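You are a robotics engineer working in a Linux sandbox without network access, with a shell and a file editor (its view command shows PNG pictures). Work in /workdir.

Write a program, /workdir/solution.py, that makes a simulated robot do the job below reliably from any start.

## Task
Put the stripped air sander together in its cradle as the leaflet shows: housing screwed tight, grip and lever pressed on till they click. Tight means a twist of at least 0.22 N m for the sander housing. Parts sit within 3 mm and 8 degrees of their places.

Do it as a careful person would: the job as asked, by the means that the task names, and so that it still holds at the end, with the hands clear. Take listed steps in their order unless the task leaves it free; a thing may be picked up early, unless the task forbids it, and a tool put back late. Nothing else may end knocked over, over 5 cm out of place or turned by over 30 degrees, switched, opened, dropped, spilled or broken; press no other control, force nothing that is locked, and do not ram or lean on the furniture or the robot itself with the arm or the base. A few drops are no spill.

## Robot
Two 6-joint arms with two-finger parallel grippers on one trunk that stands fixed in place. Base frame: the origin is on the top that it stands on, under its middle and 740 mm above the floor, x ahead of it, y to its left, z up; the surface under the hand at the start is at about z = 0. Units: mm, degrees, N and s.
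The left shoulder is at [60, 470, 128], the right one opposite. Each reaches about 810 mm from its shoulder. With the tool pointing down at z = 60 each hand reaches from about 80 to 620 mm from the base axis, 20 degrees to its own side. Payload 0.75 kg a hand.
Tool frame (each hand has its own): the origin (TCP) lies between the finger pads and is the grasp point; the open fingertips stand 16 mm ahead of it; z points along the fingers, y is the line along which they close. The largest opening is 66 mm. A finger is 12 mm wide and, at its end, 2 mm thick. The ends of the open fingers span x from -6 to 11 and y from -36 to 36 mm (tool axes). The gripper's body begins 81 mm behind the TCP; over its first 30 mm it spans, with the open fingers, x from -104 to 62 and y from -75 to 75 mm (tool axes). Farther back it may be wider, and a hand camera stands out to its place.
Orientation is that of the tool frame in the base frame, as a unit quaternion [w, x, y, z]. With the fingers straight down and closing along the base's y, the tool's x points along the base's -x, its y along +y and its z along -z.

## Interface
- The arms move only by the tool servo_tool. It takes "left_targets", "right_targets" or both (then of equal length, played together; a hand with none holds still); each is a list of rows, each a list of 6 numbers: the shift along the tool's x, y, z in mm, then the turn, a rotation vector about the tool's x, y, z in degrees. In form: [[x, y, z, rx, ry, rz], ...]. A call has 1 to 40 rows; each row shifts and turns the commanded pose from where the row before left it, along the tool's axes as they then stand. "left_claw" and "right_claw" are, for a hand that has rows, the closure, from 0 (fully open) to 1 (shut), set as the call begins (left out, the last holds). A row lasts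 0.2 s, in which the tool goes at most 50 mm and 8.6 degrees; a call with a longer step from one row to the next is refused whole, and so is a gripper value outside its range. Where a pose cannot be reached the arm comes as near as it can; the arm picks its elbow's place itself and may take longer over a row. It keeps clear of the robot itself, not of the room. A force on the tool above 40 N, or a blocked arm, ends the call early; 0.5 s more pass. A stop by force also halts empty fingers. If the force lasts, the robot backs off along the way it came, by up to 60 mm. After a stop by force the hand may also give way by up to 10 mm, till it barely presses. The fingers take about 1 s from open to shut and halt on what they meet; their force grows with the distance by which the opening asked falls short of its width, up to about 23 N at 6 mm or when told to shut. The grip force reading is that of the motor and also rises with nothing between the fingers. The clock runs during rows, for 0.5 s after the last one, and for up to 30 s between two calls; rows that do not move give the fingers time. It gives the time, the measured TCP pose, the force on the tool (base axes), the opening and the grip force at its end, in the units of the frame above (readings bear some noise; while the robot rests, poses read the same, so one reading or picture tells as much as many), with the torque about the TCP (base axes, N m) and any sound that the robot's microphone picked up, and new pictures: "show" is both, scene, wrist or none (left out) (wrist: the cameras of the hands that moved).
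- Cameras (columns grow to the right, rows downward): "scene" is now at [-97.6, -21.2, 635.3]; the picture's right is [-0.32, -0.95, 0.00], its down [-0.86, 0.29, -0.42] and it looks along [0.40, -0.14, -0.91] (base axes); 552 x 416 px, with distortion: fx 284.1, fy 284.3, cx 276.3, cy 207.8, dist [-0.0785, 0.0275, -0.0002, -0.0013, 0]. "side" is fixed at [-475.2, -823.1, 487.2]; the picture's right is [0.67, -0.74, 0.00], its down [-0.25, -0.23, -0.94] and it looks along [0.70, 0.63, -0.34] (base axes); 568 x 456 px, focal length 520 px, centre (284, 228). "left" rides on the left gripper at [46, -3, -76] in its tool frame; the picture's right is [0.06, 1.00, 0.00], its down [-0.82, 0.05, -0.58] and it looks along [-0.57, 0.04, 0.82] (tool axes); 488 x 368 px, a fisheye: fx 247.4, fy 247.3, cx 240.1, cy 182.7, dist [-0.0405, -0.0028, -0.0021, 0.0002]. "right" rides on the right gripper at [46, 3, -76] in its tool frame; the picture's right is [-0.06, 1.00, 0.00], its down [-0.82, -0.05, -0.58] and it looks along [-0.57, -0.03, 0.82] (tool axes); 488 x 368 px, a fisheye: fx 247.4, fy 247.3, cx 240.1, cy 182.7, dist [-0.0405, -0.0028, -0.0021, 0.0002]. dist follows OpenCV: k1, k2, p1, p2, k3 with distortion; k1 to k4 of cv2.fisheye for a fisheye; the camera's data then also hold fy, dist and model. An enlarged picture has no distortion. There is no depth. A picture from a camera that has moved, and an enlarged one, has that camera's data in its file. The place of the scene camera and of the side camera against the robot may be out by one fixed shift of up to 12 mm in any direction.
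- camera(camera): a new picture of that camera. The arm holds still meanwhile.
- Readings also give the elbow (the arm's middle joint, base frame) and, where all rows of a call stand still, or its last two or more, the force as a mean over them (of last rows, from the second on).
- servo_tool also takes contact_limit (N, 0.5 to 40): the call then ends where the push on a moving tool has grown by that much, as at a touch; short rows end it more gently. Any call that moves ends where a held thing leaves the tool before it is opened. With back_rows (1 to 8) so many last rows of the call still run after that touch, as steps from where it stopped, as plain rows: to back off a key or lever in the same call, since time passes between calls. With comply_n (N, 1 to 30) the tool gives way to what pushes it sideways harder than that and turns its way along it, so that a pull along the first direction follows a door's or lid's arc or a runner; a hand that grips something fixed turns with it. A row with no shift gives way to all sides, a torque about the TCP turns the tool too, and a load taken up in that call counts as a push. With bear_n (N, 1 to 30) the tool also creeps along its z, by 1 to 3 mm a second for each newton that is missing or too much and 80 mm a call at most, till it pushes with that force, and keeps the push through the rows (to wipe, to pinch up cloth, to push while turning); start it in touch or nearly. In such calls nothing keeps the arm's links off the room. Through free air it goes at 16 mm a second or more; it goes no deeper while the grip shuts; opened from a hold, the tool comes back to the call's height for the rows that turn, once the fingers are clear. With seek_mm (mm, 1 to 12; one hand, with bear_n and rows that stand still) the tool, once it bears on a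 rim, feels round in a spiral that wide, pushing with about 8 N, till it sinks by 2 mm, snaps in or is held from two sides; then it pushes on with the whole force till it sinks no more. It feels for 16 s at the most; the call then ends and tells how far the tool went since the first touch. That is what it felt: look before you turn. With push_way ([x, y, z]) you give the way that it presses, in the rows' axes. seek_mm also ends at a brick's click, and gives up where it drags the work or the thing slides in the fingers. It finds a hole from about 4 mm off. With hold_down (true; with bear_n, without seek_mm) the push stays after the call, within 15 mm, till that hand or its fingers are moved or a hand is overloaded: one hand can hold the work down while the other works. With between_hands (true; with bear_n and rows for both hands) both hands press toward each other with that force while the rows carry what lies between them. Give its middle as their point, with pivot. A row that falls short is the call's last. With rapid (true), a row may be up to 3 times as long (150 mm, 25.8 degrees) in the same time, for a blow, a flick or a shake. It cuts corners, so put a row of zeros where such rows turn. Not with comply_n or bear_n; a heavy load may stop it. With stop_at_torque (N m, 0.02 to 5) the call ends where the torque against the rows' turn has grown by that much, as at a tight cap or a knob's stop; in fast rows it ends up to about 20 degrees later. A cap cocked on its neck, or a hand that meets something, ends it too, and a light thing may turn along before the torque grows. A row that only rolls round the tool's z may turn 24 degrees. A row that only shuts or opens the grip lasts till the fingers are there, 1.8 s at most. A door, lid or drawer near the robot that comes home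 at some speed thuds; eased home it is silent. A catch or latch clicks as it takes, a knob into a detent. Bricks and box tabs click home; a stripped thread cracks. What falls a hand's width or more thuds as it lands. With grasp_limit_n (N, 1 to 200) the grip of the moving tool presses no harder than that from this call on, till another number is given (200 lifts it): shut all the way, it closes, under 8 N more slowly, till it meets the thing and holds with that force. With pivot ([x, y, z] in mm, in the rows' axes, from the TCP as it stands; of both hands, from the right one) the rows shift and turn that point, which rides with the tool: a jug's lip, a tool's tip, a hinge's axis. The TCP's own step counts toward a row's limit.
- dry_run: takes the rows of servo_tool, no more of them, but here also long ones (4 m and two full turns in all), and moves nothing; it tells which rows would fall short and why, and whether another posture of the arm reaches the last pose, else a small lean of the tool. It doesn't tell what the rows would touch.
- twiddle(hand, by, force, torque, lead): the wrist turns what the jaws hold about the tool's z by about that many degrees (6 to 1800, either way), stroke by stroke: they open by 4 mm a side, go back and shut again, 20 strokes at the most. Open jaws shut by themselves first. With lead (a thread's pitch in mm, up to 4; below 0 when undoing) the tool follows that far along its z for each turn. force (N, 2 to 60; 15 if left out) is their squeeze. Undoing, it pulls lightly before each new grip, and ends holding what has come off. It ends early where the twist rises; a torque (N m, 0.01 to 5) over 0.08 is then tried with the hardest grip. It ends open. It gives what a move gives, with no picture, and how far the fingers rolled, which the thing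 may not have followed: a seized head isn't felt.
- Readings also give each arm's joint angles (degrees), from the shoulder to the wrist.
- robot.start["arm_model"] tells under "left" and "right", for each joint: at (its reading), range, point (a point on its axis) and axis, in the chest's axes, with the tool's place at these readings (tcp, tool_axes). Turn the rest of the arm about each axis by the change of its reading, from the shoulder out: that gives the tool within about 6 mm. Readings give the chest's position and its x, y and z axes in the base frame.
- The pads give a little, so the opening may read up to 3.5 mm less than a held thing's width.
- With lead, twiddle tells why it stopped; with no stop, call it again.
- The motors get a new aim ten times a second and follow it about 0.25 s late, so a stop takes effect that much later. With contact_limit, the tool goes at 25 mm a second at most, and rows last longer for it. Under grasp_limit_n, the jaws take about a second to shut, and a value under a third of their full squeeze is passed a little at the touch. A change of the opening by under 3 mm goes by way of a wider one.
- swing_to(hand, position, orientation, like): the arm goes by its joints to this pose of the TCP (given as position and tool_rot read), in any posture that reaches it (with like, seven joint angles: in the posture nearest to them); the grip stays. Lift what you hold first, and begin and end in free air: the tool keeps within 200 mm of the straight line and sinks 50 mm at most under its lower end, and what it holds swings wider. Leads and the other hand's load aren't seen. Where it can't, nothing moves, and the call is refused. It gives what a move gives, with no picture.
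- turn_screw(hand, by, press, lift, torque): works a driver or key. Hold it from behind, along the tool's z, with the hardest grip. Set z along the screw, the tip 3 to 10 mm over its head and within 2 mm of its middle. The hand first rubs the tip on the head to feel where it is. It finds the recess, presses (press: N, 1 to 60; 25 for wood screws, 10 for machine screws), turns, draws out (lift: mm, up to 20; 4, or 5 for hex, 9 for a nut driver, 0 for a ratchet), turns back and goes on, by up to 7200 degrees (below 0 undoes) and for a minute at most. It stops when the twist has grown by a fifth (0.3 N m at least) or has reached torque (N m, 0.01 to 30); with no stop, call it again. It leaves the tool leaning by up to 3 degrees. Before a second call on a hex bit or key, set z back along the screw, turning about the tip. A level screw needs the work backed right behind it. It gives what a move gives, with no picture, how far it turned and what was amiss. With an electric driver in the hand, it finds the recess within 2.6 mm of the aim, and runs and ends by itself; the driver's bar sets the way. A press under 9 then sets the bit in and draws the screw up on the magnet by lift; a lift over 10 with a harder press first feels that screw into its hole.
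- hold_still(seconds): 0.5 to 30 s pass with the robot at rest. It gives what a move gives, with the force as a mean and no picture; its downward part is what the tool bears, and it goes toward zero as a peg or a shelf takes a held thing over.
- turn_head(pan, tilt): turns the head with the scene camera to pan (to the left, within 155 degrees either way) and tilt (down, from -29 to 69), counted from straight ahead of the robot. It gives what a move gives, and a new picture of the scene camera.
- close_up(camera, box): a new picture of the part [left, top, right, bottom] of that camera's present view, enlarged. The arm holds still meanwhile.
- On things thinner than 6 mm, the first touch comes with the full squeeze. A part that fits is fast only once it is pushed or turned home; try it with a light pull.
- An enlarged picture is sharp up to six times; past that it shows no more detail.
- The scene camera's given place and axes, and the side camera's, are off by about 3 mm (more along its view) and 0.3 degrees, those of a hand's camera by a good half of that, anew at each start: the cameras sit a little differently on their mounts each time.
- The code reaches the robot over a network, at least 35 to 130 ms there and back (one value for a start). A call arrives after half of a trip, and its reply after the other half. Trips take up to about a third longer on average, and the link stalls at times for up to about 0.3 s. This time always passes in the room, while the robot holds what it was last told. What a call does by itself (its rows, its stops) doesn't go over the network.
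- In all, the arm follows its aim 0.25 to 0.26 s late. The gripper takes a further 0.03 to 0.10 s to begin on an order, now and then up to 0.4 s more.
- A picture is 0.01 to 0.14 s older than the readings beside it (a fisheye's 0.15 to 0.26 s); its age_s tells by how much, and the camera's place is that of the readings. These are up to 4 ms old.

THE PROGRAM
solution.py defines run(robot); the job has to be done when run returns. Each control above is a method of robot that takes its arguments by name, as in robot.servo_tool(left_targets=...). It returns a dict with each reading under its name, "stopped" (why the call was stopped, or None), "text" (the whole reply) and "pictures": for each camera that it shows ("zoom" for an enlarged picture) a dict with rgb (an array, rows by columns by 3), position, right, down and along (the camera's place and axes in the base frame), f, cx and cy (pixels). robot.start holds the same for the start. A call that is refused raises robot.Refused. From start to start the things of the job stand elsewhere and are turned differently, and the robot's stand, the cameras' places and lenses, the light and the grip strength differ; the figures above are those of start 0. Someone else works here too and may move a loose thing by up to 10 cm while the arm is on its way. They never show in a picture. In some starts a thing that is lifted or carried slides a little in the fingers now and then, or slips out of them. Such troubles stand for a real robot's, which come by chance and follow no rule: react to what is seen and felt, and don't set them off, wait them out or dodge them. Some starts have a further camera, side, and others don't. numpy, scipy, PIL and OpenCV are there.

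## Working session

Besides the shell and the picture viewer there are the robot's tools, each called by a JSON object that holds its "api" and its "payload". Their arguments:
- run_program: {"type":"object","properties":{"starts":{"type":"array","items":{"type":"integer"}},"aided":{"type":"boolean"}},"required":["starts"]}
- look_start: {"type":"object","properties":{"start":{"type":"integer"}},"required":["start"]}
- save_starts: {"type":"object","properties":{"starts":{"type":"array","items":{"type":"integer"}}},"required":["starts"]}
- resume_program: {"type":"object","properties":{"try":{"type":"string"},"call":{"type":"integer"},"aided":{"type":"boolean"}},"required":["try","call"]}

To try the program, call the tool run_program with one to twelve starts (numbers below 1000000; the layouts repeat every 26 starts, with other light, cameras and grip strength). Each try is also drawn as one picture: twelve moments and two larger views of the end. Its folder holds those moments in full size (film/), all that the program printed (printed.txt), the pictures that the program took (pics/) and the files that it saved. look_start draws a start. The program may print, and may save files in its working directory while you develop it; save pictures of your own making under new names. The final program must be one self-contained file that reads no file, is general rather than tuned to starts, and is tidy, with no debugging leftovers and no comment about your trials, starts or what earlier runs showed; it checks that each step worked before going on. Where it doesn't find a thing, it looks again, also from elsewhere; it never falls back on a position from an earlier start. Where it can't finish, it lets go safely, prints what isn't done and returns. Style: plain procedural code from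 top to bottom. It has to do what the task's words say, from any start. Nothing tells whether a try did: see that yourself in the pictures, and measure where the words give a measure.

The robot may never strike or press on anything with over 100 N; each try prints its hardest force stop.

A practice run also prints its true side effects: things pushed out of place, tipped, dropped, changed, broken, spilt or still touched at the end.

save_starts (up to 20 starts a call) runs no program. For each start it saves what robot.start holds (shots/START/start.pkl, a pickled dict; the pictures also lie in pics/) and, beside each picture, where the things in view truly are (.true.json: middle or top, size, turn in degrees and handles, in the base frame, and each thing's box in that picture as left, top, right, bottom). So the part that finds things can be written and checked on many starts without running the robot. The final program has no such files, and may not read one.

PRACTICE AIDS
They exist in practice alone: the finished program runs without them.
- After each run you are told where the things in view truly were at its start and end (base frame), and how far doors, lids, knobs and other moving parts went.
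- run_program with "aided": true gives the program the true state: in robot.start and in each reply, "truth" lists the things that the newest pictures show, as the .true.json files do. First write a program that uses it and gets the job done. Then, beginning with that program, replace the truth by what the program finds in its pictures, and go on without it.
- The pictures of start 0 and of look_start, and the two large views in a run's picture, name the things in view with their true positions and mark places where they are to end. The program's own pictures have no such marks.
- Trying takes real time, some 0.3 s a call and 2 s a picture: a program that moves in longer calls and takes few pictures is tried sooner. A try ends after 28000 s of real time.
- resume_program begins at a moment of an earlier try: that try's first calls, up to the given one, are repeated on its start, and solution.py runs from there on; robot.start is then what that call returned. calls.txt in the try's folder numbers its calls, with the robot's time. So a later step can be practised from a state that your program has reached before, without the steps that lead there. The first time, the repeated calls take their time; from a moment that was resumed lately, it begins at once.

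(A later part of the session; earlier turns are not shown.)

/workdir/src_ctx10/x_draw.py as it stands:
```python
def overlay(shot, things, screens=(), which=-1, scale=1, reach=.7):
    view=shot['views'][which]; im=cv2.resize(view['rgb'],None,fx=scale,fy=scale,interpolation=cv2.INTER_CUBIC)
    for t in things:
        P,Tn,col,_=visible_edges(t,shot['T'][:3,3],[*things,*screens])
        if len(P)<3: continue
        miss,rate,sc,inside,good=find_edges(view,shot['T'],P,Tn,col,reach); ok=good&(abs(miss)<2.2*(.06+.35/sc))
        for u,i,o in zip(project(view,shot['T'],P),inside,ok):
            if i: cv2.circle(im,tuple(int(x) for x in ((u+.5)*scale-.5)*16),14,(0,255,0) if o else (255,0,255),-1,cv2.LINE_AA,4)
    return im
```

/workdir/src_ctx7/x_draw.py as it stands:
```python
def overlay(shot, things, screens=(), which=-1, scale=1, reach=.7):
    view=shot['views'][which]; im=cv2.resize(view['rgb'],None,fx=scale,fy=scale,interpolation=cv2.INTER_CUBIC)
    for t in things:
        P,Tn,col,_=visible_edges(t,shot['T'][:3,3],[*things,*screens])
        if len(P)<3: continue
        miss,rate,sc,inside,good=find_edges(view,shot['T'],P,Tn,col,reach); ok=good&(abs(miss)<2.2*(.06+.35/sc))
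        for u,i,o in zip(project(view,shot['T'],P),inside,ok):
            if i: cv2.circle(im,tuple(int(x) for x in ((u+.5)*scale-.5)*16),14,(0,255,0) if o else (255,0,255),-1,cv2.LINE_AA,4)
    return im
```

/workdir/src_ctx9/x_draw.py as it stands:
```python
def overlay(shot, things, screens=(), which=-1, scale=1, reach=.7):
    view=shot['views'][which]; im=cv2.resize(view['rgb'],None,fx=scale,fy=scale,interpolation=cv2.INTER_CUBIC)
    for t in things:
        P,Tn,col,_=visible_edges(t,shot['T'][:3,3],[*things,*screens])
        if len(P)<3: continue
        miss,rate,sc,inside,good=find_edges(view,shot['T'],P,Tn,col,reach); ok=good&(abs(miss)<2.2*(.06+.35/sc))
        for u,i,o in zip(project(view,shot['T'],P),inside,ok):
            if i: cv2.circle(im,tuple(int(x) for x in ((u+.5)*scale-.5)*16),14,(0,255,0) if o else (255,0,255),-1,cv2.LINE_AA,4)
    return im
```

{"api": "run_program", "payload": {"starts": [13,14,15,16,17,18,19,20,21,22,23,24]}}

```text
start 13: the program ran to its end; ended at 955 s after 686 calls; force stops 0; side effects: none; picture: runs/046_start13/film.png
truly, at the start (base frame, mm): ball bearing middle [235.0, 111.0, 22.0], turned -92.0 degrees; ball bearing middle [237.0, 191.0, 22.0], turned -92.0 degrees; bronze end plate middle [240.0, 271.0, 23.0], turned -62.0 degrees; motor cylinder middle [317.0, 188.0, 29.0], turned -67.0 degrees; slotted rotor middle [314.0, 108.0, 29.0], turned -82.0 degrees; bronze end plate middle [320.0, 268.0, 23.0], turned -132.0 degrees; rotor vane middle [107.0, -186.0, 21.0], turned -51.0 degrees; rotor vane middle [127.0, -211.0, 21.0], turned -51.0 degrees; rotor vane middle [147.0, -235.0, 21.0], turned -51.0 degrees; rotor vane middle [167.0, -260.0, 21.0], turned -51.0 degrees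; rotor vane middle [188.0, -285.0, 21.0], turned -51.0 degrees; sander housing middle [321.0, -292.0, 32.0], turned -75.0 degrees; palm grip middle [337.0, -449.0, 24.0], turned -89.0 degrees; paddle lever middle [269.0, -449.0, 36.0], turned -89.0 degrees; lever rest middle [307.0, -449.0, 28.0], turned -89.0 degrees; leaflet middle [587.0, -410.0, 133.0], turned -70.0 degrees
truly, at the end (base frame, mm): ball bearing middle [269.0, -51.0, 88.0], turned -95.0 degrees; ball bearing middle [269.0, -51.0, 48.0], turned -105.0 degrees; bronze end plate middle [269.0, -51.0, 53.0], turned -91.0 degrees; motor cylinder middle [269.0, -50.0, 68.0], turned -91.0 degrees; slotted rotor middle [269.0, -51.0, 68.0], turned -92.0 degrees; bronze end plate middle [269.0, -50.0, 84.0], turned -91.0 degrees; sander housing middle [269.0, -79.0, 72.0], turned -90.0 degrees; palm grip middle [269.0, -51.0, 108.0], turned -52.0 degrees; paddle lever middle [269.0, -71.0, 100.0], turned -90.0 degrees; lever rest middle [304.0, -450.0, 28.0], turned -90.0 degrees; leaflet middle [587.0, -410.0, 133.0], turned -70.0 degrees; motor parts board middle [277.0, 189.0, 9.0], turned -92.0 degrees; vane holder middle [146.0, -241.0, 9.0], turned -52.0 degrees
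grip: the grip has slipped out of the fingers
The sander is assembled.

start 14: the program ran to its end; ended at 926 s after 673 calls; force stops 0; side effects: none; picture: runs/046_start14/film.png
truly, at the start (base frame, mm): ball bearing middle [145.0, 109.0, 22.0], turned -75.0 degrees; ball bearing middle [125.0, 186.0, 22.0], turned -75.0 degrees; bronze end plate middle [105.0, 263.0, 23.0], turned -45.0 degrees; motor cylinder middle [203.0, 206.0, 29.0], turned -50.0 degrees; slotted rotor middle [223.0, 129.0, 29.0], turned -65.0 degrees; bronze end plate middle [182.0, 284.0, 23.0], turned -115.0 degrees; rotor vane middle [261.0, -182.0, 21.0], turned -102.0 degrees; rotor vane middle [254.0, -213.0, 21.0], turned -102.0 degrees; rotor vane middle [247.0, -245.0, 21.0], turned -102.0 degrees; rotor vane middle [240.0, -276.0, 21.0], turned -102.0 degrees; rotor vane middle [233.0, -307.0, 21.0], turned -102.0 degrees; sander housing middle [366.0, -247.0, 32.0], turned -47.0 degrees; palm grip middle [285.0, -469.0, 24.0], turned -120.0 degrees; paddle lever middle [227.0, -433.0, 36.0], turned -120.0 degrees; sander foot middle [270.0, -38.0, 47.0], turned -90.0 degrees; leaflet middle [576.0, -432.0, 133.0], turned -84.0 degrees
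truly, at the end (base frame, mm): ball bearing middle [269.0, -51.0, 48.0], turned -68.0 degrees; ball bearing middle [269.0, -51.0, 88.0], turned -65.0 degrees; bronze end plate middle [270.0, -51.0, 53.0], turned -93.0 degrees; motor cylinder middle [269.0, -51.0, 68.0], turned -92.0 degrees; slotted rotor middle [269.0, -51.0, 68.0], turned -89.0 degrees; bronze end plate middle [269.0, -51.0, 84.0], turned -91.0 degrees; rotor vane middle [263.0, -61.0, 68.0], turned -125.0 degrees; rotor vane middle [277.0, -61.0, 68.0], turned 127.0 degrees; rotor vane middle [258.0, -47.0, 68.0], turned -13.0 degrees; rotor vane middle [281.0, -47.0, 68.0], turned -158.0 degrees; sander housing middle [268.0, -79.0, 72.0], turned -92.0 degrees; palm grip middle [269.0, -51.0, 108.0], turned 4.0 degrees; paddle lever middle [268.0, -71.0, 100.0], turned -92.0 degrees; lever rest middle [290.0, -455.0, 28.0], turned -121.0 degrees; leaflet middle [576.0, -432.0, 133.0], turned -84.0 degrees; vane holder middle [246.0, -248.0, 9.0], turned -102.0 degrees
The sander is assembled.

start 15: the program ran to its end; ended at 923 s after 664 calls; force stops 0; side effects: none; picture: runs/046_start15/film.png
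truly, at the start (base frame, mm): ball bearing middle [163.0, 158.0, 22.0], turned -122.0 degrees; ball bearing middle [205.0, 226.0, 22.0], turned -122.0 degrees; bronze end plate middle [248.0, 293.0, 23.0], turned -92.0 degrees; motor cylinder middle [273.0, 183.0, 29.0], turned -97.0 degrees; slotted rotor middle [230.0, 115.0, 29.0], turned -112.0 degrees; bronze end plate middle [315.0, 251.0, 23.0], turned -162.0 degrees; rotor vane middle [95.0, -79.0, 21.0], turned -68.0 degrees; rotor vane middle [107.0, -109.0, 21.0], turned -68.0 degrees; rotor vane middle [118.0, -139.0, 21.0], turned -68.0 degrees; rotor vane middle [130.0, -168.0, 21.0], turned -68.0 degrees; rotor vane middle [142.0, -198.0, 21.0], turned -68.0 degrees; sander housing middle [388.0, -230.0, 32.0], turned -80.0 degrees; palm grip middle [385.0, -421.0, 24.0], turned -102.0 degrees; paddle lever middle [318.0, -407.0, 36.0], turned -102.0 degrees; sander foot middle [270.0, -38.0, 47.0], turned -90.0 degrees; motor parts board middle [239.0, 204.0, 9.0], turned -122.0 degrees
truly, at the end (base frame, mm): ball bearing middle [269.0, -51.0, 48.0], turned -120.0 degrees; ball bearing middle [269.0, -51.0, 88.0], turned -129.0 degrees; bronze end plate middle [269.0, -51.0, 53.0], turned -92.0 degrees; motor cylinder middle [268.0, -51.0, 68.0], turned -89.0 degrees; slotted rotor middle [269.0, -51.0, 68.0], turned -94.0 degrees; bronze end plate middle [269.0, -51.0, 84.0], turned -90.0 degrees; rotor vane middle [261.0, -60.0, 68.0], turned -131.0 degrees; sander housing middle [271.0, -79.0, 72.0], turned -87.0 degrees; palm grip middle [269.0, -51.0, 108.0], turned 2.0 degrees; paddle lever middle [270.0, -71.0, 100.0], turned -87.0 degrees; lever rest middle [353.0, -416.0, 28.0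], turned -103.0 degrees; motor parts board middle [239.0, 204.0, 9.0], turned -122.0 degrees; leaflet middle [635.0, -429.0, 133.0], turned -97.0 degrees
The sander is assembled.

start 16: the program ran to its end; ended at 1135 s after 766 calls; force stops 0; side effects: none; picture: runs/046_start16/film.png
truly, at the start (base frame, mm): ball bearing middle [201.0, 152.0, 22.0], turned -92.0 degrees; ball bearing middle [203.0, 232.0, 22.0], turned -92.0 degrees; bronze end plate middle [205.0, 312.0, 23.0], turned -62.0 degrees; motor cylinder middle [283.0, 230.0, 29.0], turned -67.0 degrees; slotted rotor middle [281.0, 150.0, 29.0], turned -82.0 degrees; bronze end plate middle [285.0, 310.0, 23.0], turned -132.0 degrees; rotor vane middle [154.0, -213.0, 21.0], turned -123.0 degrees; rotor vane middle [137.0, -240.0, 21.0], turned -123.0 degrees; rotor vane middle [119.0, -267.0, 21.0], turned -123.0 degrees; rotor vane middle [102.0, -294.0, 21.0], turned -123.0 degrees; sander housing middle [289.0, -261.0, 32.0], turned -92.0 degrees; palm grip middle [297.0, -473.0, 24.0], turned -97.0 degrees; paddle lever middle [230.0, -464.0, 36.0], turned -97.0 degrees; leaflet middle [499.0, -407.0, 133.0], turned -93.0 degrees; lever rest middle [267.0, -470.0, 28.0], turned -97.0 degrees; motor parts board middle [243.0, 231.0, 9.0], turned -92.0 degrees
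truly, at the end (base frame, mm): ball bearing middle [269.0, -51.0, 88.0], turned -95.0 degrees; ball bearing middle [269.0, -51.0, 48.0], turned -101.0 degrees; bronze end plate middle [269.0, -51.0, 53.0], turned -90.0 degrees; motor cylinder middle [268.0, -51.0, 68.0], turned -87.0 degrees; slotted rotor middle [270.0, -51.0, 68.0], turned -92.0 degrees; bronze end plate middle [269.0, -51.0, 84.0], turned -91.0 degrees; sander housing middle [267.0, -79.0, 72.0], turned -94.0 degrees; palm grip middle [269.0, -51.0, 108.0], turned 4.0 degrees; paddle lever middle [268.0, -71.0, 100.0], turned -94.0 degrees; lever rest middle [284.0, -476.0, 28.0], turned -99.0 degrees; leaflet middle [499.0, -407.0, 133.0], turned -93.0 degrees; motor parts board middle [243.0, 231.0, 9.0], turned -92.0 degrees; vane holder middle [123.0, -271.0, 9.0], turned -124.0 degrees
vane 1: the vane does not go in
housing: the housing is no longer where it was
The sander is assembled.

start 17: the program ran to its end; ended at 913 s after 415 calls; force stops 0; side effects: none; picture: runs/046_start17/film.png
truly, at the start (base frame, mm): ball bearing middle [159.0, 80.0, 22.0], turned -99.0 degrees; ball bearing middle [172.0, 159.0, 22.0], turned -99.0 degrees; bronze end plate middle [185.0, 237.0, 23.0], turned -69.0 degrees; motor cylinder middle [251.0, 145.0, 29.0], turned -74.0 degrees; slotted rotor middle [238.0, 66.0, 29.0], turned -89.0 degrees; bronze end plate middle [264.0, 224.0, 23.0], turned -139.0 degrees; rotor vane middle [186.0, -215.0, 21.0], turned -118.0 degrees; rotor vane middle [171.0, -244.0, 21.0], turned -118.0 degrees; rotor vane middle [155.0, -272.0, 21.0], turned -118.0 degrees; rotor vane middle [140.0, -300.0, 21.0], turned -118.0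 degrees; rotor vane middle [125.0, -328.0, 21.0], turned -118.0 degrees; sander housing middle [322.0, -289.0, 32.0], turned -95.0 degrees; palm grip middle [330.0, -479.0, 24.0], turned -61.0 degrees; paddle lever middle [270.0, -511.0, 36.0], turned -61.0 degrees; leaflet middle [548.0, -427.0, 133.0], turned -88.0 degrees; lever rest middle [304.0, -493.0, 28.0], turned -61.0 degrees
truly, at the end (base frame, mm): ball bearing middle [269.0, -99.0, 48.0], turned -95.0 degrees; ball bearing middle [172.0, 159.0, 22.0], turned -99.0 degrees; bronze end plate middle [269.0, -100.0, 53.0], turned -90.0 degrees; motor cylinder middle [270.0, -99.0, 68.0], turned -93.0 degrees; slotted rotor middle [247.0, 95.0, 28.0], turned -22.0 degrees; bronze end plate middle [264.0, 224.0, 23.0], turned -139.0 degrees; rotor vane middle [186.0, -215.0, 21.0], turned -118.0 degrees; rotor vane middle [171.0, -244.0, 21.0], turned -118.0 degrees; rotor vane middle [155.0, -272.0, 21.0], turned -118.0 degrees; rotor vane middle [140.0, -300.0, 21.0], turned -118.0 degrees; rotor vane middle [125.0, -328.0, 21.0], turned -118.0 degrees; sander housing middle [322.0, -289.0, 32.0], turned -95.0 degrees; palm grip middle [330.0, -479.0, 24.0], turned -61.0 degrees; paddle lever middle [270.0, -511.0, 36.0], turned -61.0 degrees; lever rest middle [304.0, -493.0, 28.0], turned -61.0 degrees; leaflet middle [548.0, -427.0, 133.0], turned -88.0 degrees
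lower plate: the part has slipped out of the fingers
rotor: the rotor has slipped out of the fingers
rotor: cannot find the rotor
rotor: cannot find the rotor
rotor: cannot find the rotor
rotor: cannot find the rotor
rotor: cannot find the rotor
Not done: rotor, vane holder, vane 1, vane 2, vane 3, vane 4, vane 5, upper plate, upper bearing, housing, tightening the housing, grip, lever rest, lever

start 18: the program ran to its end; ended at 915 s after 671 calls; force stops 0; side effects: none; picture: runs/046_start18/film.png
truly, at the start (base frame, mm): ball bearing middle [320.0, 139.0, 22.0], turned -64.0 degrees; ball bearing middle [285.0, 210.0, 22.0], turned -64.0 degrees; bronze end plate middle [250.0, 282.0, 23.0], turned -34.0 degrees; motor cylinder middle [356.0, 246.0, 29.0], turned -39.0 degrees; slotted rotor middle [392.0, 174.0, 29.0], turned -54.0 degrees; bronze end plate middle [321.0, 317.0, 23.0], turned -104.0 degrees; rotor vane middle [178.0, -172.0, 21.0], turned -98.0 degrees; rotor vane middle [174.0, -204.0, 21.0], turned -98.0 degrees; rotor vane middle [170.0, -235.0, 21.0], turned -98.0 degrees; rotor vane middle [165.0, -267.0, 21.0], turned -98.0 degrees; rotor vane middle [161.0, -299.0, 21.0], turned -98.0 degrees; sander housing middle [286.0, -203.0, 32.0], turned -99.0 degrees; palm grip middle [392.0, -419.0, 24.0], turned -79.0 degrees; paddle lever middle [325.0, -431.0, 36.0], turned -79.0 degrees; sander foot middle [270.0, -38.0, 47.0], turned -90.0 degrees; motor parts board middle [321.0, 228.0, 9.0], turned -64.0 degrees
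truly, at the end (base frame, mm): ball bearing middle [269.0, -51.0, 48.0], turned -81.0 degrees; ball bearing middle [270.0, -51.0, 88.0], turned -82.0 degrees; bronze end plate middle [269.0, -51.0, 53.0], turned -91.0 degrees; motor cylinder middle [269.0, -51.0, 68.0], turned -91.0 degrees; slotted rotor middle [269.0, -51.0, 68.0], turned -93.0 degrees; bronze end plate middle [270.0, -51.0, 84.0], turned -92.0 degrees; rotor vane middle [262.0, -60.0, 68.0], turned -129.0 degrees; rotor vane middle [276.0, -61.0, 68.0], turned 125.0 degrees; rotor vane middle [258.0, -47.0, 68.0], turned -20.0 degrees; rotor vane middle [281.0, -47.0, 68.0], turned -163.0 degrees; rotor vane middle [270.0, -40.0, 68.0], turned -92.0 degrees; sander housing middle [269.0, -79.0, 72.0], turned -92.0 degrees; palm grip middle [269.0, -51.0, 108.0], turned -57.0 degrees; paddle lever middle [269.0, -71.0, 100.0], turned -91.0 degrees; lever rest middle [361.0, -426.0, 28.0], turned -79.0 degrees; motor parts board middle [320.0, 228.0, 9.0], turned -64.0 degrees
The sander is assembled.

start 19: the program ran to its end; ended at 3514 s after 1279 calls; force stops 0; side effects: none; picture: runs/046_start19/film.png
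truly, at the start (base frame, mm): ball bearing middle [202.0, 89.0, 22.0], turned -112.0 degrees; ball bearing middle [231.0, 163.0, 22.0], turned -112.0 degrees; bronze end plate middle [261.0, 237.0, 23.0], turned -82.0 degrees; motor cylinder middle [305.0, 133.0, 29.0], turned -87.0 degrees; slotted rotor middle [276.0, 59.0, 29.0], turned -102.0 degrees; bronze end plate middle [335.0, 208.0, 23.0], turned -152.0 degrees; rotor vane middle [79.0, -274.0, 21.0], turned -91.0 degrees; sander housing middle [342.0, -317.0, 32.0], turned -65.0 degrees; palm grip middle [254.0, -496.0, 24.0], turned -79.0 degrees; paddle lever middle [201.0, -502.0, 24.0], turned -86.0 degrees; sander foot middle [270.0, -87.0, 47.0], turned -90.0 degrees; leaflet middle [602.0, -420.0, 133.0], turned -90.0 degrees; motor parts board middle [268.0, 148.0, 9.0], turned -112.0 degrees; lever rest middle [224.0, -502.0, 28.0], turned -78.0 degrees; vane holder middle [80.0, -210.0, 9.0], turned -91.0 degrees
truly, at the end (base frame, mm): ball bearing middle [269.0, -101.0, 88.0], turned -112.0 degrees; ball bearing middle [269.0, -101.0, 48.0], turned -122.0 degrees; bronze end plate middle [269.0, -101.0, 53.0], turned -91.0 degrees; motor cylinder middle [269.0, -101.0, 68.0], turned -91.0 degrees; slotted rotor middle [269.0, -101.0, 68.0], turned -101.0 degrees; bronze end plate middle [269.0, -101.0, 84.0], turned -90.0 degrees; rotor vane middle [271.0, -90.0, 68.0], turned -100.0 degrees; sander housing middle [271.0, -129.0, 72.0], turned -87.0 degrees; palm grip middle [269.0, -101.0, 108.0], turned 47.0 degrees; paddle lever middle [195.0, -500.0, 32.0], turned -67.0 degrees; lever rest middle [223.0, -503.0, 28.0], turned -78.0 degrees; leaflet middle [602.0, -420.0, 133.0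], turned -90.0 degrees; motor parts board middle [268.0, 148.0, 9.0], turned -112.0 degrees
grip: cannot find the lever
grip: cannot find the lever
grip: cannot find the lever
grip: cannot find the lever
lever rest: cannot find the lever
lever: the lever is no longer where it was
lever: the lever is no longer where it was
lever: the lever is no longer where it was
lever: the lever is no longer where it was
lever: the lever is no longer where it was
lever: the lever is no longer where it was
Not done: lever

start 20: the program ran to its end; ended at 972 s after 680 calls; force stops 0; side effects: none; picture: runs/046_start20/film.png
truly, at the start (base frame, mm): ball bearing middle [252.0, 119.0, 22.0], turned -58.0 degrees; ball bearing middle [209.0, 187.0, 22.0], turned -58.0 degrees; bronze end plate middle [167.0, 255.0, 23.0], turned -28.0 degrees; motor cylinder middle [277.0, 230.0, 29.0], turned -33.0 degrees; slotted rotor middle [320.0, 162.0, 29.0], turned -48.0 degrees; bronze end plate middle [235.0, 297.0, 23.0], turned -98.0 degrees; rotor vane middle [220.0, -183.0, 21.0], turned -96.0 degrees; rotor vane middle [217.0, -215.0, 21.0], turned -96.0 degrees; rotor vane middle [213.0, -247.0, 21.0], turned -96.0 degrees; rotor vane middle [210.0, -279.0, 21.0], turned -96.0 degrees; rotor vane middle [207.0, -311.0, 21.0], turned -96.0 degrees; sander housing middle [350.0, -264.0, 32.0], turned -91.0 degrees; palm grip middle [376.0, -459.0, 24.0], turned -118.0 degrees; paddle lever middle [316.0, -427.0, 36.0], turned -118.0 degrees; sander foot middle [270.0, -38.0, 47.0], turned -90.0 degrees; motor parts board middle [243.0, 208.0, 9.0], turned -58.0 degrees
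truly, at the end (base frame, mm): ball bearing middle [270.0, -51.0, 88.0], turned -63.0 degrees; ball bearing middle [269.0, -51.0, 48.0], turned -62.0 degrees; bronze end plate middle [269.0, -51.0, 53.0], turned -91.0 degrees; motor cylinder middle [268.0, -51.0, 68.0], turned -86.0 degrees; slotted rotor middle [269.0, -51.0, 68.0], turned -94.0 degrees; bronze end plate middle [270.0, -51.0, 84.0], turned -91.0 degrees; rotor vane middle [258.0, -47.0, 68.0], turned -20.0 degrees; rotor vane middle [281.0, -48.0, 68.0], turned -166.0 degrees; rotor vane middle [270.0, -38.0, 68.0], turned -92.0 degrees; sander housing middle [270.0, -79.0, 72.0], turned -89.0 degrees; palm grip middle [269.0, -51.0, 108.0], turned 3.0 degrees; paddle lever middle [270.0, -71.0, 100.0], turned -88.0 degrees; lever rest middle [348.0, -446.0, 28.0], turned -118.0 degrees; motor parts board middle [243.0, 208.0, 9.0], turned -58.0 degrees; vane holder middle [213.0, -249.0, 9.0], turned -96.0 degrees; leaflet middle [613.0, -429.0, 133.0], turned -101.0 degrees
housing: the housing has slipped out of the fingers
The sander is assembled.

start 21: the program ran to its end; ended at 1021 s after 729 calls; force stops 0; side effects: none; picture: runs/046_start21/film.png
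truly, at the start (base frame, mm): ball bearing middle [255.0, 123.0, 22.0], turned -92.0 degrees; ball bearing middle [258.0, 203.0, 22.0], turned -92.0 degrees; bronze end plate middle [260.0, 283.0, 23.0], turned -62.0 degrees; motor cylinder middle [338.0, 200.0, 29.0], turned -67.0 degrees; slotted rotor middle [335.0, 120.0, 29.0], turned -82.0 degrees; bronze end plate middle [340.0, 280.0, 23.0], turned -132.0 degrees; rotor vane middle [152.0, -197.0, 21.0], turned -57.0 degrees; rotor vane middle [169.0, -224.0, 21.0], turned -57.0 degrees; rotor vane middle [186.0, -251.0, 21.0], turned -57.0 degrees; rotor vane middle [203.0, -278.0, 21.0], turned -57.0 degrees; rotor vane middle [221.0, -305.0, 21.0], turned -57.0 degrees; sander housing middle [327.0, -225.0, 32.0], turned -114.0 degrees; palm grip middle [391.0, -393.0, 24.0], turned -92.0 degrees; paddle lever middle [323.0, -390.0, 36.0], turned -92.0 degrees; sander foot middle [270.0, -37.0, 47.0], turned -90.0 degrees; motor parts board middle [298.0, 202.0, 9.0], turned -92.0 degrees
truly, at the end (base frame, mm): ball bearing middle [270.0, -51.0, 88.0], turned -101.0 degrees; ball bearing middle [269.0, -51.0, 48.0], turned -109.0 degrees; bronze end plate middle [269.0, -51.0, 53.0], turned -91.0 degrees; motor cylinder middle [268.0, -51.0, 68.0], turned -86.0 degrees; slotted rotor middle [269.0, -51.0, 68.0], turned -88.0 degrees; bronze end plate middle [270.0, -51.0, 84.0], turned -93.0 degrees; sander housing middle [271.0, -79.0, 72.0], turned -87.0 degrees; palm grip middle [269.0, -51.0, 108.0], turned 4.0 degrees; paddle lever middle [270.0, -71.0, 100.0], turned -87.0 degrees; lever rest middle [359.0, -394.0, 28.0], turned -93.0 degrees; motor parts board middle [297.0, 202.0,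 9.0], turned -92.0 degrees; leaflet middle [586.0, -410.0, 133.0], turned -96.0 degrees; vane holder middle [180.0, -257.0, 9.0], turned -58.0 degrees
rotor: the rotor has slipped out of the fingers
upper plate: the part has slipped out of the fingers
The sander is assembled.

start 22: the program ran to its end; ended at 868 s after 637 calls; force stops 0; side effects: none; picture: runs/046_start22/film.png
truly, at the start (base frame, mm): ball bearing middle [148.0, 124.0, 22.0], turned -114.0 degrees; ball bearing middle [180.0, 197.0, 22.0], turned -114.0 degrees; bronze end plate middle [213.0, 271.0, 23.0], turned -84.0 degrees; motor cylinder middle [254.0, 165.0, 29.0], turned -89.0 degrees; slotted rotor middle [221.0, 92.0, 29.0], turned -104.0 degrees; bronze end plate middle [286.0, 238.0, 23.0], turned -154.0 degrees; sander housing middle [307.0, -292.0, 32.0], turned -71.0 degrees; palm grip middle [386.0, -497.0, 24.0], turned -77.0 degrees; paddle lever middle [319.0, -511.0, 36.0], turned -77.0 degrees; sander foot middle [270.0, -88.0, 47.0], turned -90.0 degrees; leaflet middle [615.0, -480.0, 133.0], turned -92.0 degrees; lever rest middle [356.0, -504.0, 28.0], turned -77.0 degrees; motor parts board middle [217.0, 181.0, 9.0], turned -114.0 degrees; vane holder middle [76.0, -167.0, 9.0], turned -79.0 degrees
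truly, at the end (base frame, mm): ball bearing middle [269.0, -101.0, 48.0], turned -110.0 degrees; ball bearing middle [269.0, -101.0, 88.0], turned -116.0 degrees; bronze end plate middle [269.0, -101.0, 53.0], turned -92.0 degrees; motor cylinder middle [269.0, -101.0, 68.0], turned -92.0 degrees; slotted rotor middle [269.0, -101.0, 68.0], turned -89.0 degrees; bronze end plate middle [270.0, -101.0, 84.0], turned -92.0 degrees; sander housing middle [268.0, -129.0, 72.0], turned -92.0 degrees; palm grip middle [269.0, -101.0, 108.0], turned -59.0 degrees; paddle lever middle [268.0, -121.0, 100.0], turned -92.0 degrees; lever rest middle [355.0, -504.0, 28.0], turned -78.0 degrees; motor parts board middle [217.0, 181.0, 9.0], turned -114.0 degrees; leaflet middle [615.0, -480.0, 133.0], turned -92.0 degrees
The sander is assembled.

start 23: the program ran to its end; ended at 1033 s after 738 calls; force stops 0; side effects: none; picture: runs/046_start23/film.png
truly, at the start (base frame, mm): ball bearing middle [256.0, 109.0, 22.0], turned -81.0 degrees; ball bearing middle [244.0, 188.0, 22.0], turned -81.0 degrees; bronze end plate middle [231.0, 268.0, 23.0], turned -51.0 degrees; motor cylinder middle [323.0, 201.0, 29.0], turned -56.0 degrees; slotted rotor middle [335.0, 122.0, 29.0], turned -71.0 degrees; bronze end plate middle [310.0, 280.0, 23.0], turned -121.0 degrees; rotor vane middle [111.0, -97.0, 21.0], turned -89.0 degrees; rotor vane middle [112.0, -129.0, 21.0], turned -89.0 degrees; rotor vane middle [112.0, -161.0, 21.0], turned -89.0 degrees; rotor vane middle [113.0, -193.0, 21.0], turned -89.0 degrees; rotor vane middle [113.0, -225.0, 21.0], turned -89.0 degrees; sander housing middle [318.0, -202.0, 32.0], turned -108.0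 degrees; palm grip middle [270.0, -460.0, 24.0], turned -96.0 degrees; paddle lever middle [202.0, -452.0, 36.0], turned -96.0 degrees; sander foot middle [270.0, -38.0, 47.0], turned -90.0 degrees; motor parts board middle [283.0, 195.0, 9.0], turned -81.0 degrees
truly, at the end (base frame, mm): ball bearing middle [270.0, -50.0, 88.0], turned -87.0 degrees; ball bearing middle [269.0, -50.0, 48.0], turned -93.0 degrees; bronze end plate middle [269.0, -50.0, 53.0], turned -90.0 degrees; motor cylinder middle [269.0, -50.0, 68.0], turned -87.0 degrees; slotted rotor middle [270.0, -50.0, 68.0], turned -88.0 degrees; bronze end plate middle [270.0, -50.0, 84.0], turned -90.0 degrees; sander housing middle [271.0, -78.0, 72.0], turned -87.0 degrees; palm grip middle [270.0, -50.0, 108.0], turned 5.0 degrees; paddle lever middle [271.0, -70.0, 100.0], turned -88.0 degrees; lever rest middle [270.0, -462.0, 28.0], turned -96.0 degrees; leaflet middle [581.0, -454.0, 133.0], turned -91.0 degrees; motor parts board middle [283.0, 195.0, 9.0], turned -81.0 degrees
upper plate: the part has slipped out of the fingers
The sander is assembled.

start 24: the program ran to its end; ended at 854 s after 638 calls; force stops 0; side effects: none; picture: runs/046_start24/film.png
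truly, at the start (base frame, mm): ball bearing middle [97.0, 167.0, 22.0], turned -115.0 degrees; ball bearing middle [131.0, 239.0, 22.0], turned -115.0 degrees; bronze end plate middle [165.0, 312.0, 23.0], turned -85.0 degrees; motor cylinder middle [203.0, 205.0, 29.0], turned -90.0 degrees; slotted rotor middle [169.0, 133.0, 29.0], turned -105.0 degrees; bronze end plate middle [237.0, 277.0, 23.0], turned -155.0 degrees; rotor vane middle [264.0, -218.0, 21.0], turned -111.0 degrees; rotor vane middle [253.0, -248.0, 21.0], turned -111.0 degrees; rotor vane middle [241.0, -278.0, 21.0], turned -111.0 degrees; rotor vane middle [230.0, -308.0, 21.0], turned -111.0 degrees; rotor vane middle [218.0, -337.0, 21.0], turned -111.0 degrees; sander housing middle [378.0, -270.0, 32.0], turned -78.0 degrees; palm grip middle [415.0, -431.0, 24.0], turned -61.0 degrees; paddle lever middle [355.0, -463.0, 36.0], turned -61.0 degrees; sander foot middle [270.0, -38.0, 47.0], turned -90.0 degrees; vane holder middle [241.0, -278.0, 9.0], turned -111.0 degrees
truly, at the end (base frame, mm): ball bearing middle [269.0, -51.0, 48.0], turned -101.0 degrees; ball bearing middle [270.0, -51.0, 88.0], turned -112.0 degrees; bronze end plate middle [269.0, -51.0, 53.0], turned -91.0 degrees; motor cylinder middle [268.0, -51.0, 68.0], turned -88.0 degrees; slotted rotor middle [270.0, -51.0, 68.0], turned -93.0 degrees; bronze end plate middle [269.0, -51.0, 84.0], turned -89.0 degrees; rotor vane middle [262.0, -61.0, 68.0], turned -128.0 degrees; rotor vane middle [276.0, -60.0, 68.0], turned 124.0 degrees; rotor vane middle [258.0, -47.0, 68.0], turned -18.0 degrees; sander housing middle [269.0, -79.0, 72.0], turned -91.0 degrees; palm grip middle [269.0, -51.0, 108.0],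 turned -55.0 degrees; paddle lever middle [269.0, -71.0, 100.0], turned -90.0 degrees; lever rest middle [386.0, -446.0, 28.0], turned -61.0 degrees; vane holder middle [241.0, -280.0, 9.0], turned -111.0 degrees; leaflet middle [597.0, -403.0, 133.0], turned -92.0 degrees; motor parts board middle [167.0, 222.0, 9.0], turned -115.0 degrees
The sander is assembled.
```

View /workdir/runs/046_start19/film.png

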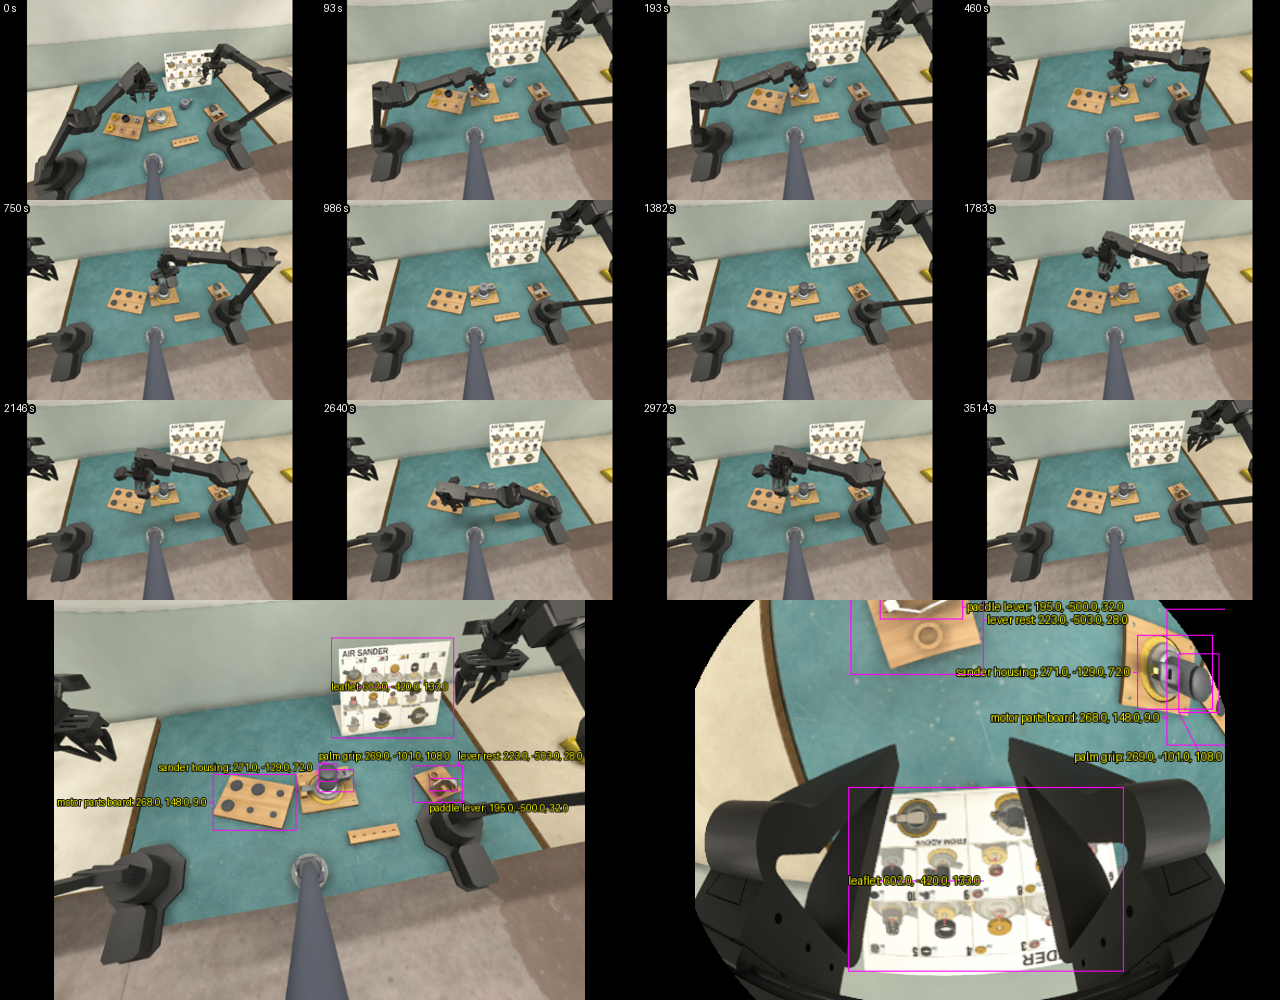

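```bash
cd /workdir; ls runs/046_start19 runs/046_start19/film; ls runs/046_start19/pics | head -30; ls runs/046_start19/pics | wc -l; ls runs/046_start17/pics | wc -l
```

```text
runs/046_start19:
calls.txt
film
film.png
pics
printed.txt
solution.py

runs/046_start19/film:
00_0s.png
01_93s.png
02_193s.png
03_460s.png
04_750s.png
05_986s.png
06_1382s.png
07_1783s.png
08_2146s.png
09_2640s.png
10_2972s.png
11_3514s.png
000_left.json
000_left.png
000_right.json
000_right.png
000_scene.json
000_scene.png
000_side.json
000_side.png
003_scene.json
003_scene.png
004_zoom.json
004_zoom.png
005_zoom.json
005_zoom.png
006_zoom.json
006_zoom.png
008_zoom.json
008_zoom.png
010_right.json
010_right.png
011_zoom.json
011_zoom.png
012_right.json
012_right.png
013_zoom.json
013_zoom.png
016_right.json
016_right.png
017_zoom.json
017_zoom.png
1200
410
```

```bash
cd /workdir && python3 mont.py tmp/a.png 3 1 runs/046_start19/pics/{008_zoom,010_right,013_zoom}.png runs/046_start18/pics/{008_zoom,010_right,013_zoom}.png; head -30 runs/046_start19/calls.txt | cut -c1-200; cat mont.py; python3 - <<'EOF'
from PIL import Image
print(Image.open('/workdir/tmp/a.png').size)
EOF
```

```text
1 2.4 s swing_to
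2 3.6 s swing_to
3 4.8 s turn_head
4 7.8 s close_up
5 9.4 s close_up
6 10.1 s close_up
7 10.8 s close_up
8 12.9 s servo_tool
9 13.1 s camera
10 13.2 s close_up
11 13.4 s camera
12 13.6 s close_up
13 17.9 s servo_tool
14 18.0 s camera
15 18.1 s close_up
16 22.8 s servo_tool
17 22.9 s camera
18 23.0 s close_up
19 27.9 s servo_tool
20 28.0 s camera
21 28.1 s close_up
22 33.1 s servo_tool
23 33.2 s camera
24 33.3 s close_up
25 38.3 s servo_tool
26 39.1 s swing_to
27 44.0 s servo_tool
28 44.1 s camera
29 44.2 s close_up
30 44.4 s camera
import sys
from PIL import Image
def mont(files, out, cols=2, scale=1.0):
    ims=[Image.open(f).convert('RGB') if isinstance(f,str) else Image.fromarray(f) for f in files]
    ims=[i.resize((int(i.width*scale),int(i.height*scale)),Image.LANCZOS) for i in ims]
    w=max(i.width for i in ims); h=max(i.height for i in ims)
    rows=(len(ims)+cols-1)//cols
    M=Image.new('RGB',(w*cols,h*rows))
    for k,i in enumerate(ims): M.paste(i,((k%cols)*w,(k//cols)*h))
    M.save(out)
if __name__=='__main__':
    mont(sys.argv[4:], sys.argv[1], int(sys.argv[2]), float(sys.argv[3]))
(1544, 582)Traceback (most recent call last):
  File "/workdir/mont.py", line 12, in <module>
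    mont(sys.argv[4:], sys.argv[1], int(sys.argv[2]), float(sys.argv[3]))
    ~~~~^^^^^^^^^^^^^^^^^^^^^^^^^^^^^^^^^^^^^^^^^^^^^^^^^^^^^^^^^^^^^^^^^
  File "/workdir/mont.py", line 4, in mont
    ims=[Image.open(f).convert('RGB') if isinstance(f,str) else Image.fromarray(f) for f in files]
         ~~~~~~~~~~^^^
    fp = builtins.open(filename, "rb")
FileNotFoundError: [Errno 2] No such file or directory: 'runs/046_start18/pics/008_zoom.png'
```

View /workdir/tmp/a.png

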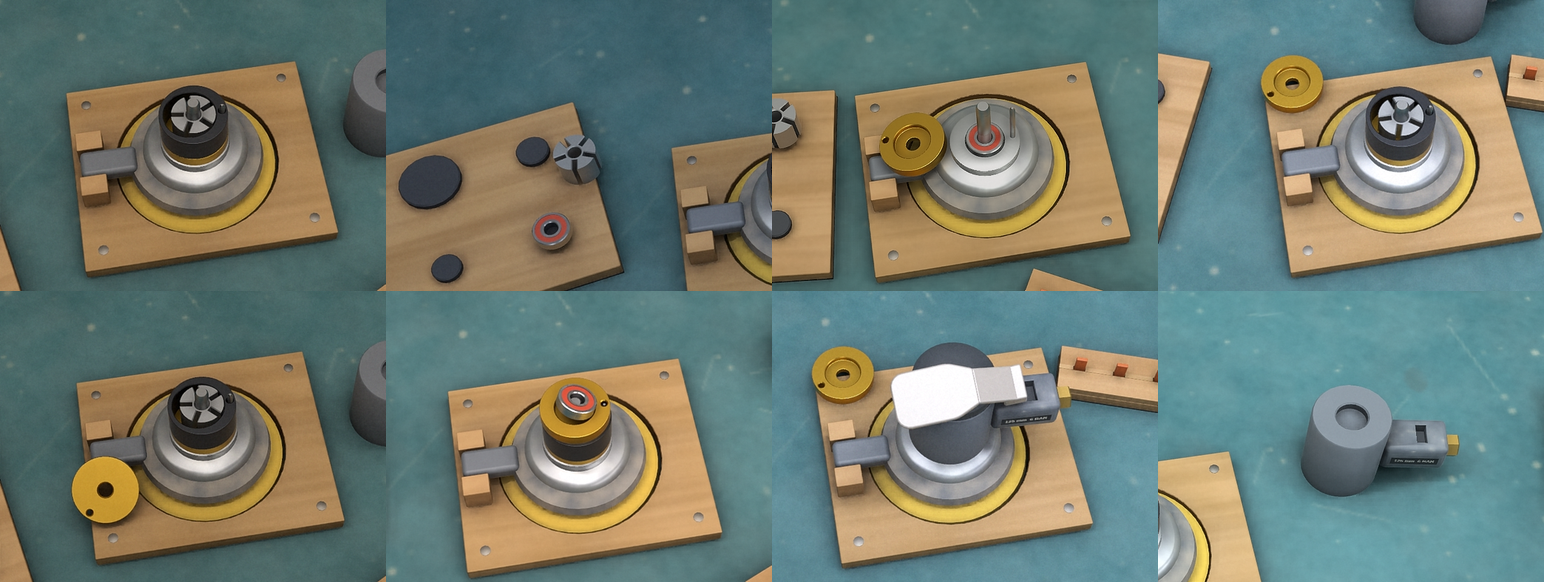

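```bash
cd /workdir && python3 mont.py tmp/a.png 3 1 runs/046_start19/pics/{008_zoom,010_right,013_zoom,000_side,000_scene}.png runs/046_start19/film/00_0s.png
```

```text
(no output)
```

View /workdir/tmp/a.png

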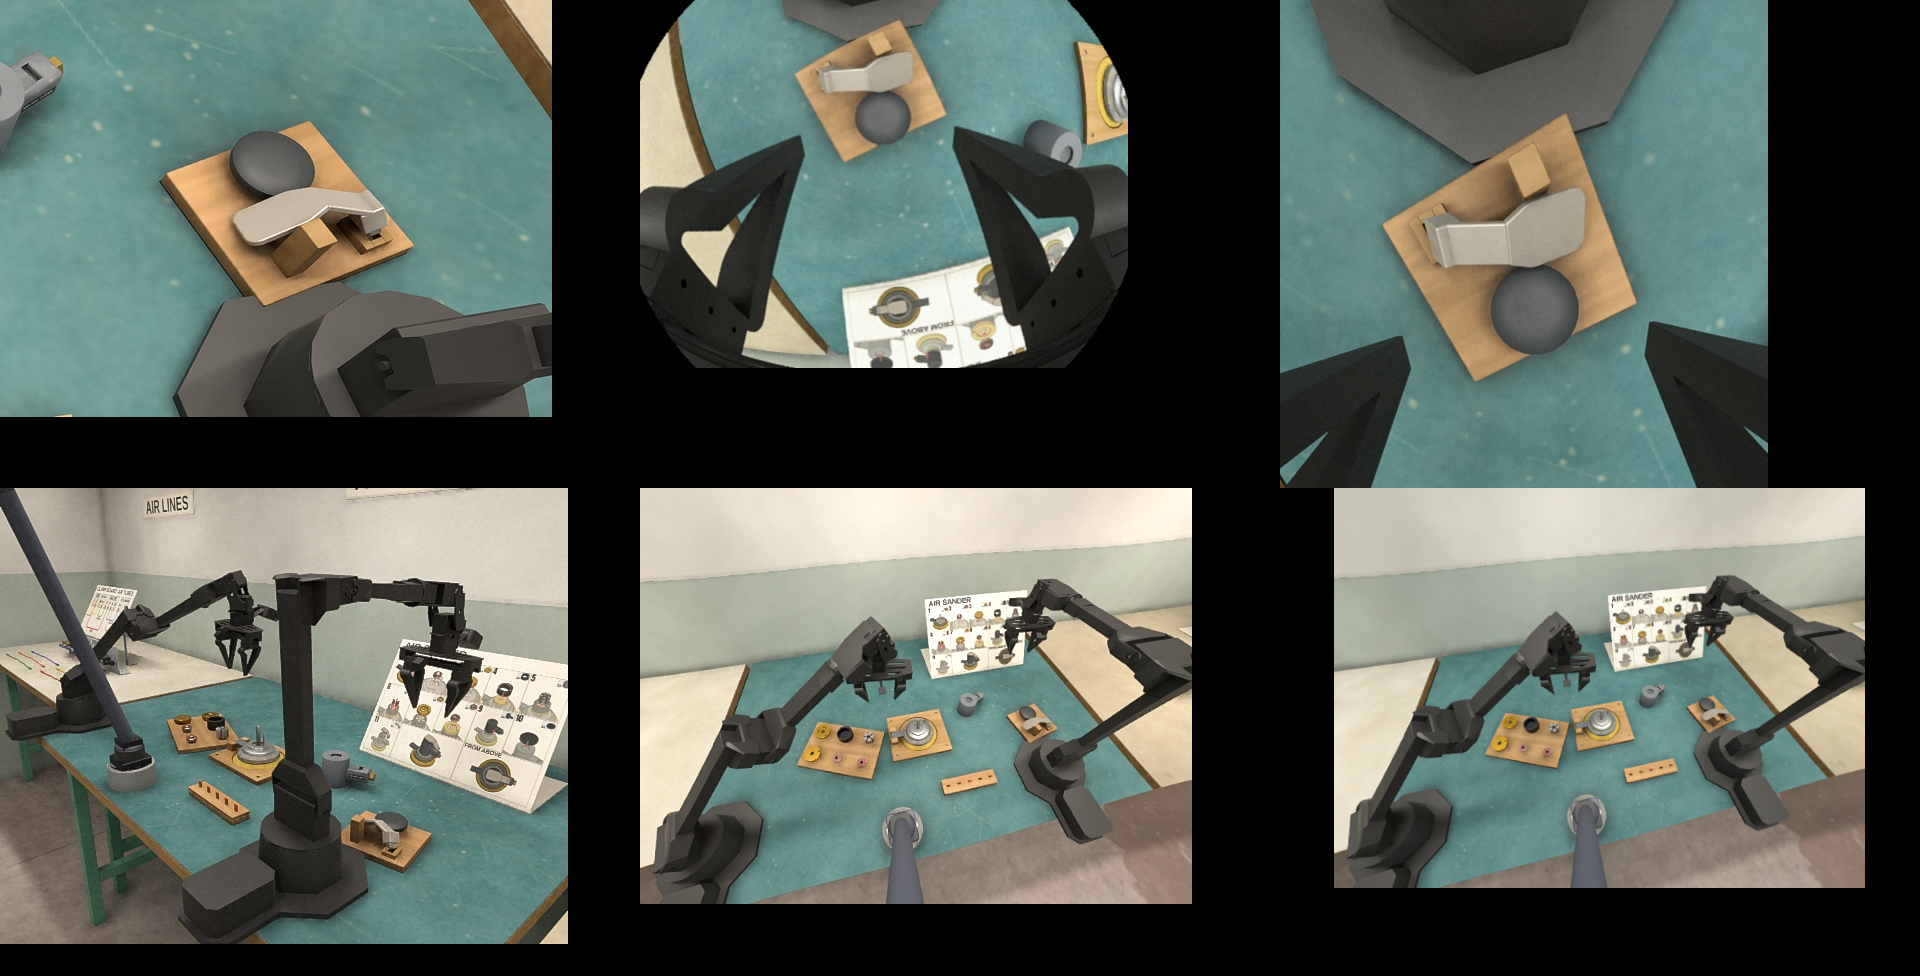

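{"api": "save_starts", "payload": {"starts": [19,45,71,97,123,149]}}

```text
shots/19: start.pkl, pics/000_scene.true.json, pics/000_right.true.json, pics/000_left.true.json, pics/000_side.true.json
shots/45: start.pkl, pics/000_scene.true.json, pics/000_right.true.json, pics/000_left.true.json, pics/000_side.true.json
shots/71: start.pkl, pics/000_scene.true.json, pics/000_right.true.json, pics/000_left.true.json, pics/000_side.true.json
shots/97: start.pkl, pics/000_scene.true.json, pics/000_right.true.json, pics/000_left.true.json, pics/000_side.true.json
shots/123: start.pkl, pics/000_scene.true.json, pics/000_right.true.json, pics/000_left.true.json, pics/000_side.true.json
shots/149: start.pkl, pics/000_scene.true.json, pics/000_right.true.json, pics/000_left.true.json, pics/000_side.true.json
```

```bash
cd /workdir && cat runs/046_start17/calls.txt | awk 'NR>=195 && NR<=300' | tr '\n' ';' | cut -c1-3000; cat lib.py; cat sh.py
```

```text
195 264.4 s servo_tool;196 265.5 s servo_tool;197 267.5 s servo_tool;198 270.3 s servo_tool;199 271.4 s servo_tool;200 272.8 s servo_tool;201 275.7 s servo_tool;202 279.7 s servo_tool;203 280.6 s swing_to;204 283.7 s servo_tool;205 283.9 s camera;206 284.1 s close_up;207 287.0 s servo_tool;208 287.1 s camera;209 287.2 s close_up;210 291.8 s servo_tool;211 292.6 s swing_to;212 293.8 s turn_head;213 293.9 s close_up;214 294.3 s close_up;215 294.7 s close_up;216 295.1 s close_up;217 295.5 s close_up;218 296.0 s close_up;219 296.4 s close_up;220 296.8 s close_up;221 302.6 s servo_tool;222 302.7 s camera;223 302.9 s close_up;224 306.9 s servo_tool;225 307.1 s camera;226 307.2 s close_up;227 323.1 s servo_tool;228 323.2 s camera;229 323.4 s close_up;230 339.8 s servo_tool;231 339.9 s camera;232 340.0 s close_up;233 356.7 s servo_tool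;234 356.9 s camera;235 357.0 s close_up;236 373.7 s servo_tool;237 373.8 s camera;238 374.0 s close_up;239 389.8 s servo_tool;240 390.0 s camera;241 390.1 s close_up;242 404.8 s servo_tool;243 406.0 s servo_tool;244 407.3 s servo_tool;245 410.9 s servo_tool;246 411.8 s swing_to;247 414.9 s servo_tool;248 415.1 s camera;249 415.2 s close_up;250 418.0 s servo_tool;251 418.1 s camera;252 418.2 s close_up;253 422.8 s servo_tool;254 423.7 s swing_to;255 424.8 s turn_head;256 425.0 s close_up;257 425.4 s close_up;258 425.8 s close_up;259 426.2 s close_up;260 426.6 s close_up;261 427.0 s close_up;262 427.4 s close_up;263 427.9 s close_up;264 433.6 s servo_tool;265 433.8 s camera;266 433.9 s close_up;267 438.0 s servo_tool;268 438.2 s camera;269 438.3 s close_up;270 455.0 s servo_tool;271 455.2 s camera;272 455.3 s close_up;273 472.2 s servo_tool;274 472.4 s camera;275 472.5 s close_up;276 487.3 s servo_tool;277 487.4 s camera;278 487.6 s close_up;279 501.9 s servo_tool;280 502.1 s camera;281 502.2 s close_up;282 516.6 s servo_tool;283 516.8 s camera;284 516.9 s close_up;285 530.8 s servo_tool;286 532.1 s servo_tool;287 533.3 s servo_tool;288 537.0 s servo_tool;289 537.8 s swing_to;290 540.9 s servo_tool;291 541.0 s camera;292 541.2 s close_up;293 544.0 s servo_tool;294 544.2 s camera;295 544.3 s close_up;296 548.8 s servo_tool;297 549.7 s swing_to;298 550.8 s turn_head;299 551.0 s close_up;300 551.4 s close_up;
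"""dev: load the sources (without the job) for offline tests"""
import glob,pickle,json,time,sys
from PIL import Image
from mont import mont
for f in sorted(glob.glob("/workdir/src/[a-h]_*.py")): exec(compile(open(f).read(),f,'exec'))
exec(open('/workdir/src/x_draw.py').read())
np.set_printoptions(precision=2,suppress=True,linewidth=200)
def load(f):
    d=pickle.load(open(f,'rb'))
    def dress(t): return dict(t,model=hand_model(d['gap']) if t['kind']=='hand' else MODELS[t['kind']])
    d['things']=[dress(t) for t in d['things']]; d['screens']=[dress(t) for t in d['screens']]; d['after']['things']=[dress(t) for t in d['after']['things']]; return d
def shown(f,which=-1,refit=False,scale=1):
    d=load(f)
    if refit: fit(d['shot'],d['things'],d['reaches'],d['screens']); sh,th=d['shot'],d['things']
    else: sh,th=dict(d['shot'],T=d['after']['T']),d['after']['things']
    im=overlay(sh,th,d['screens'],which if which<len(sh['views']) else -1,scale,d['reaches'][-1]); cv2.putText(im,f[5:-4].replace('_start','/')+f" {th[-1]['match']:.2f}",(3,14),0,.5,(255,255,255),1,cv2.LINE_AA); return im
"""python3 sh.py cols scale which files... -> tmp/a.png"""
from lib import *
a=sys.argv[1:]; refit='refit' in a; mont([shown(f,int(a[2]),refit) for f in a[3:] if f!='refit'],'tmp/a.png',int(a[0]),float(a[1]))
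```

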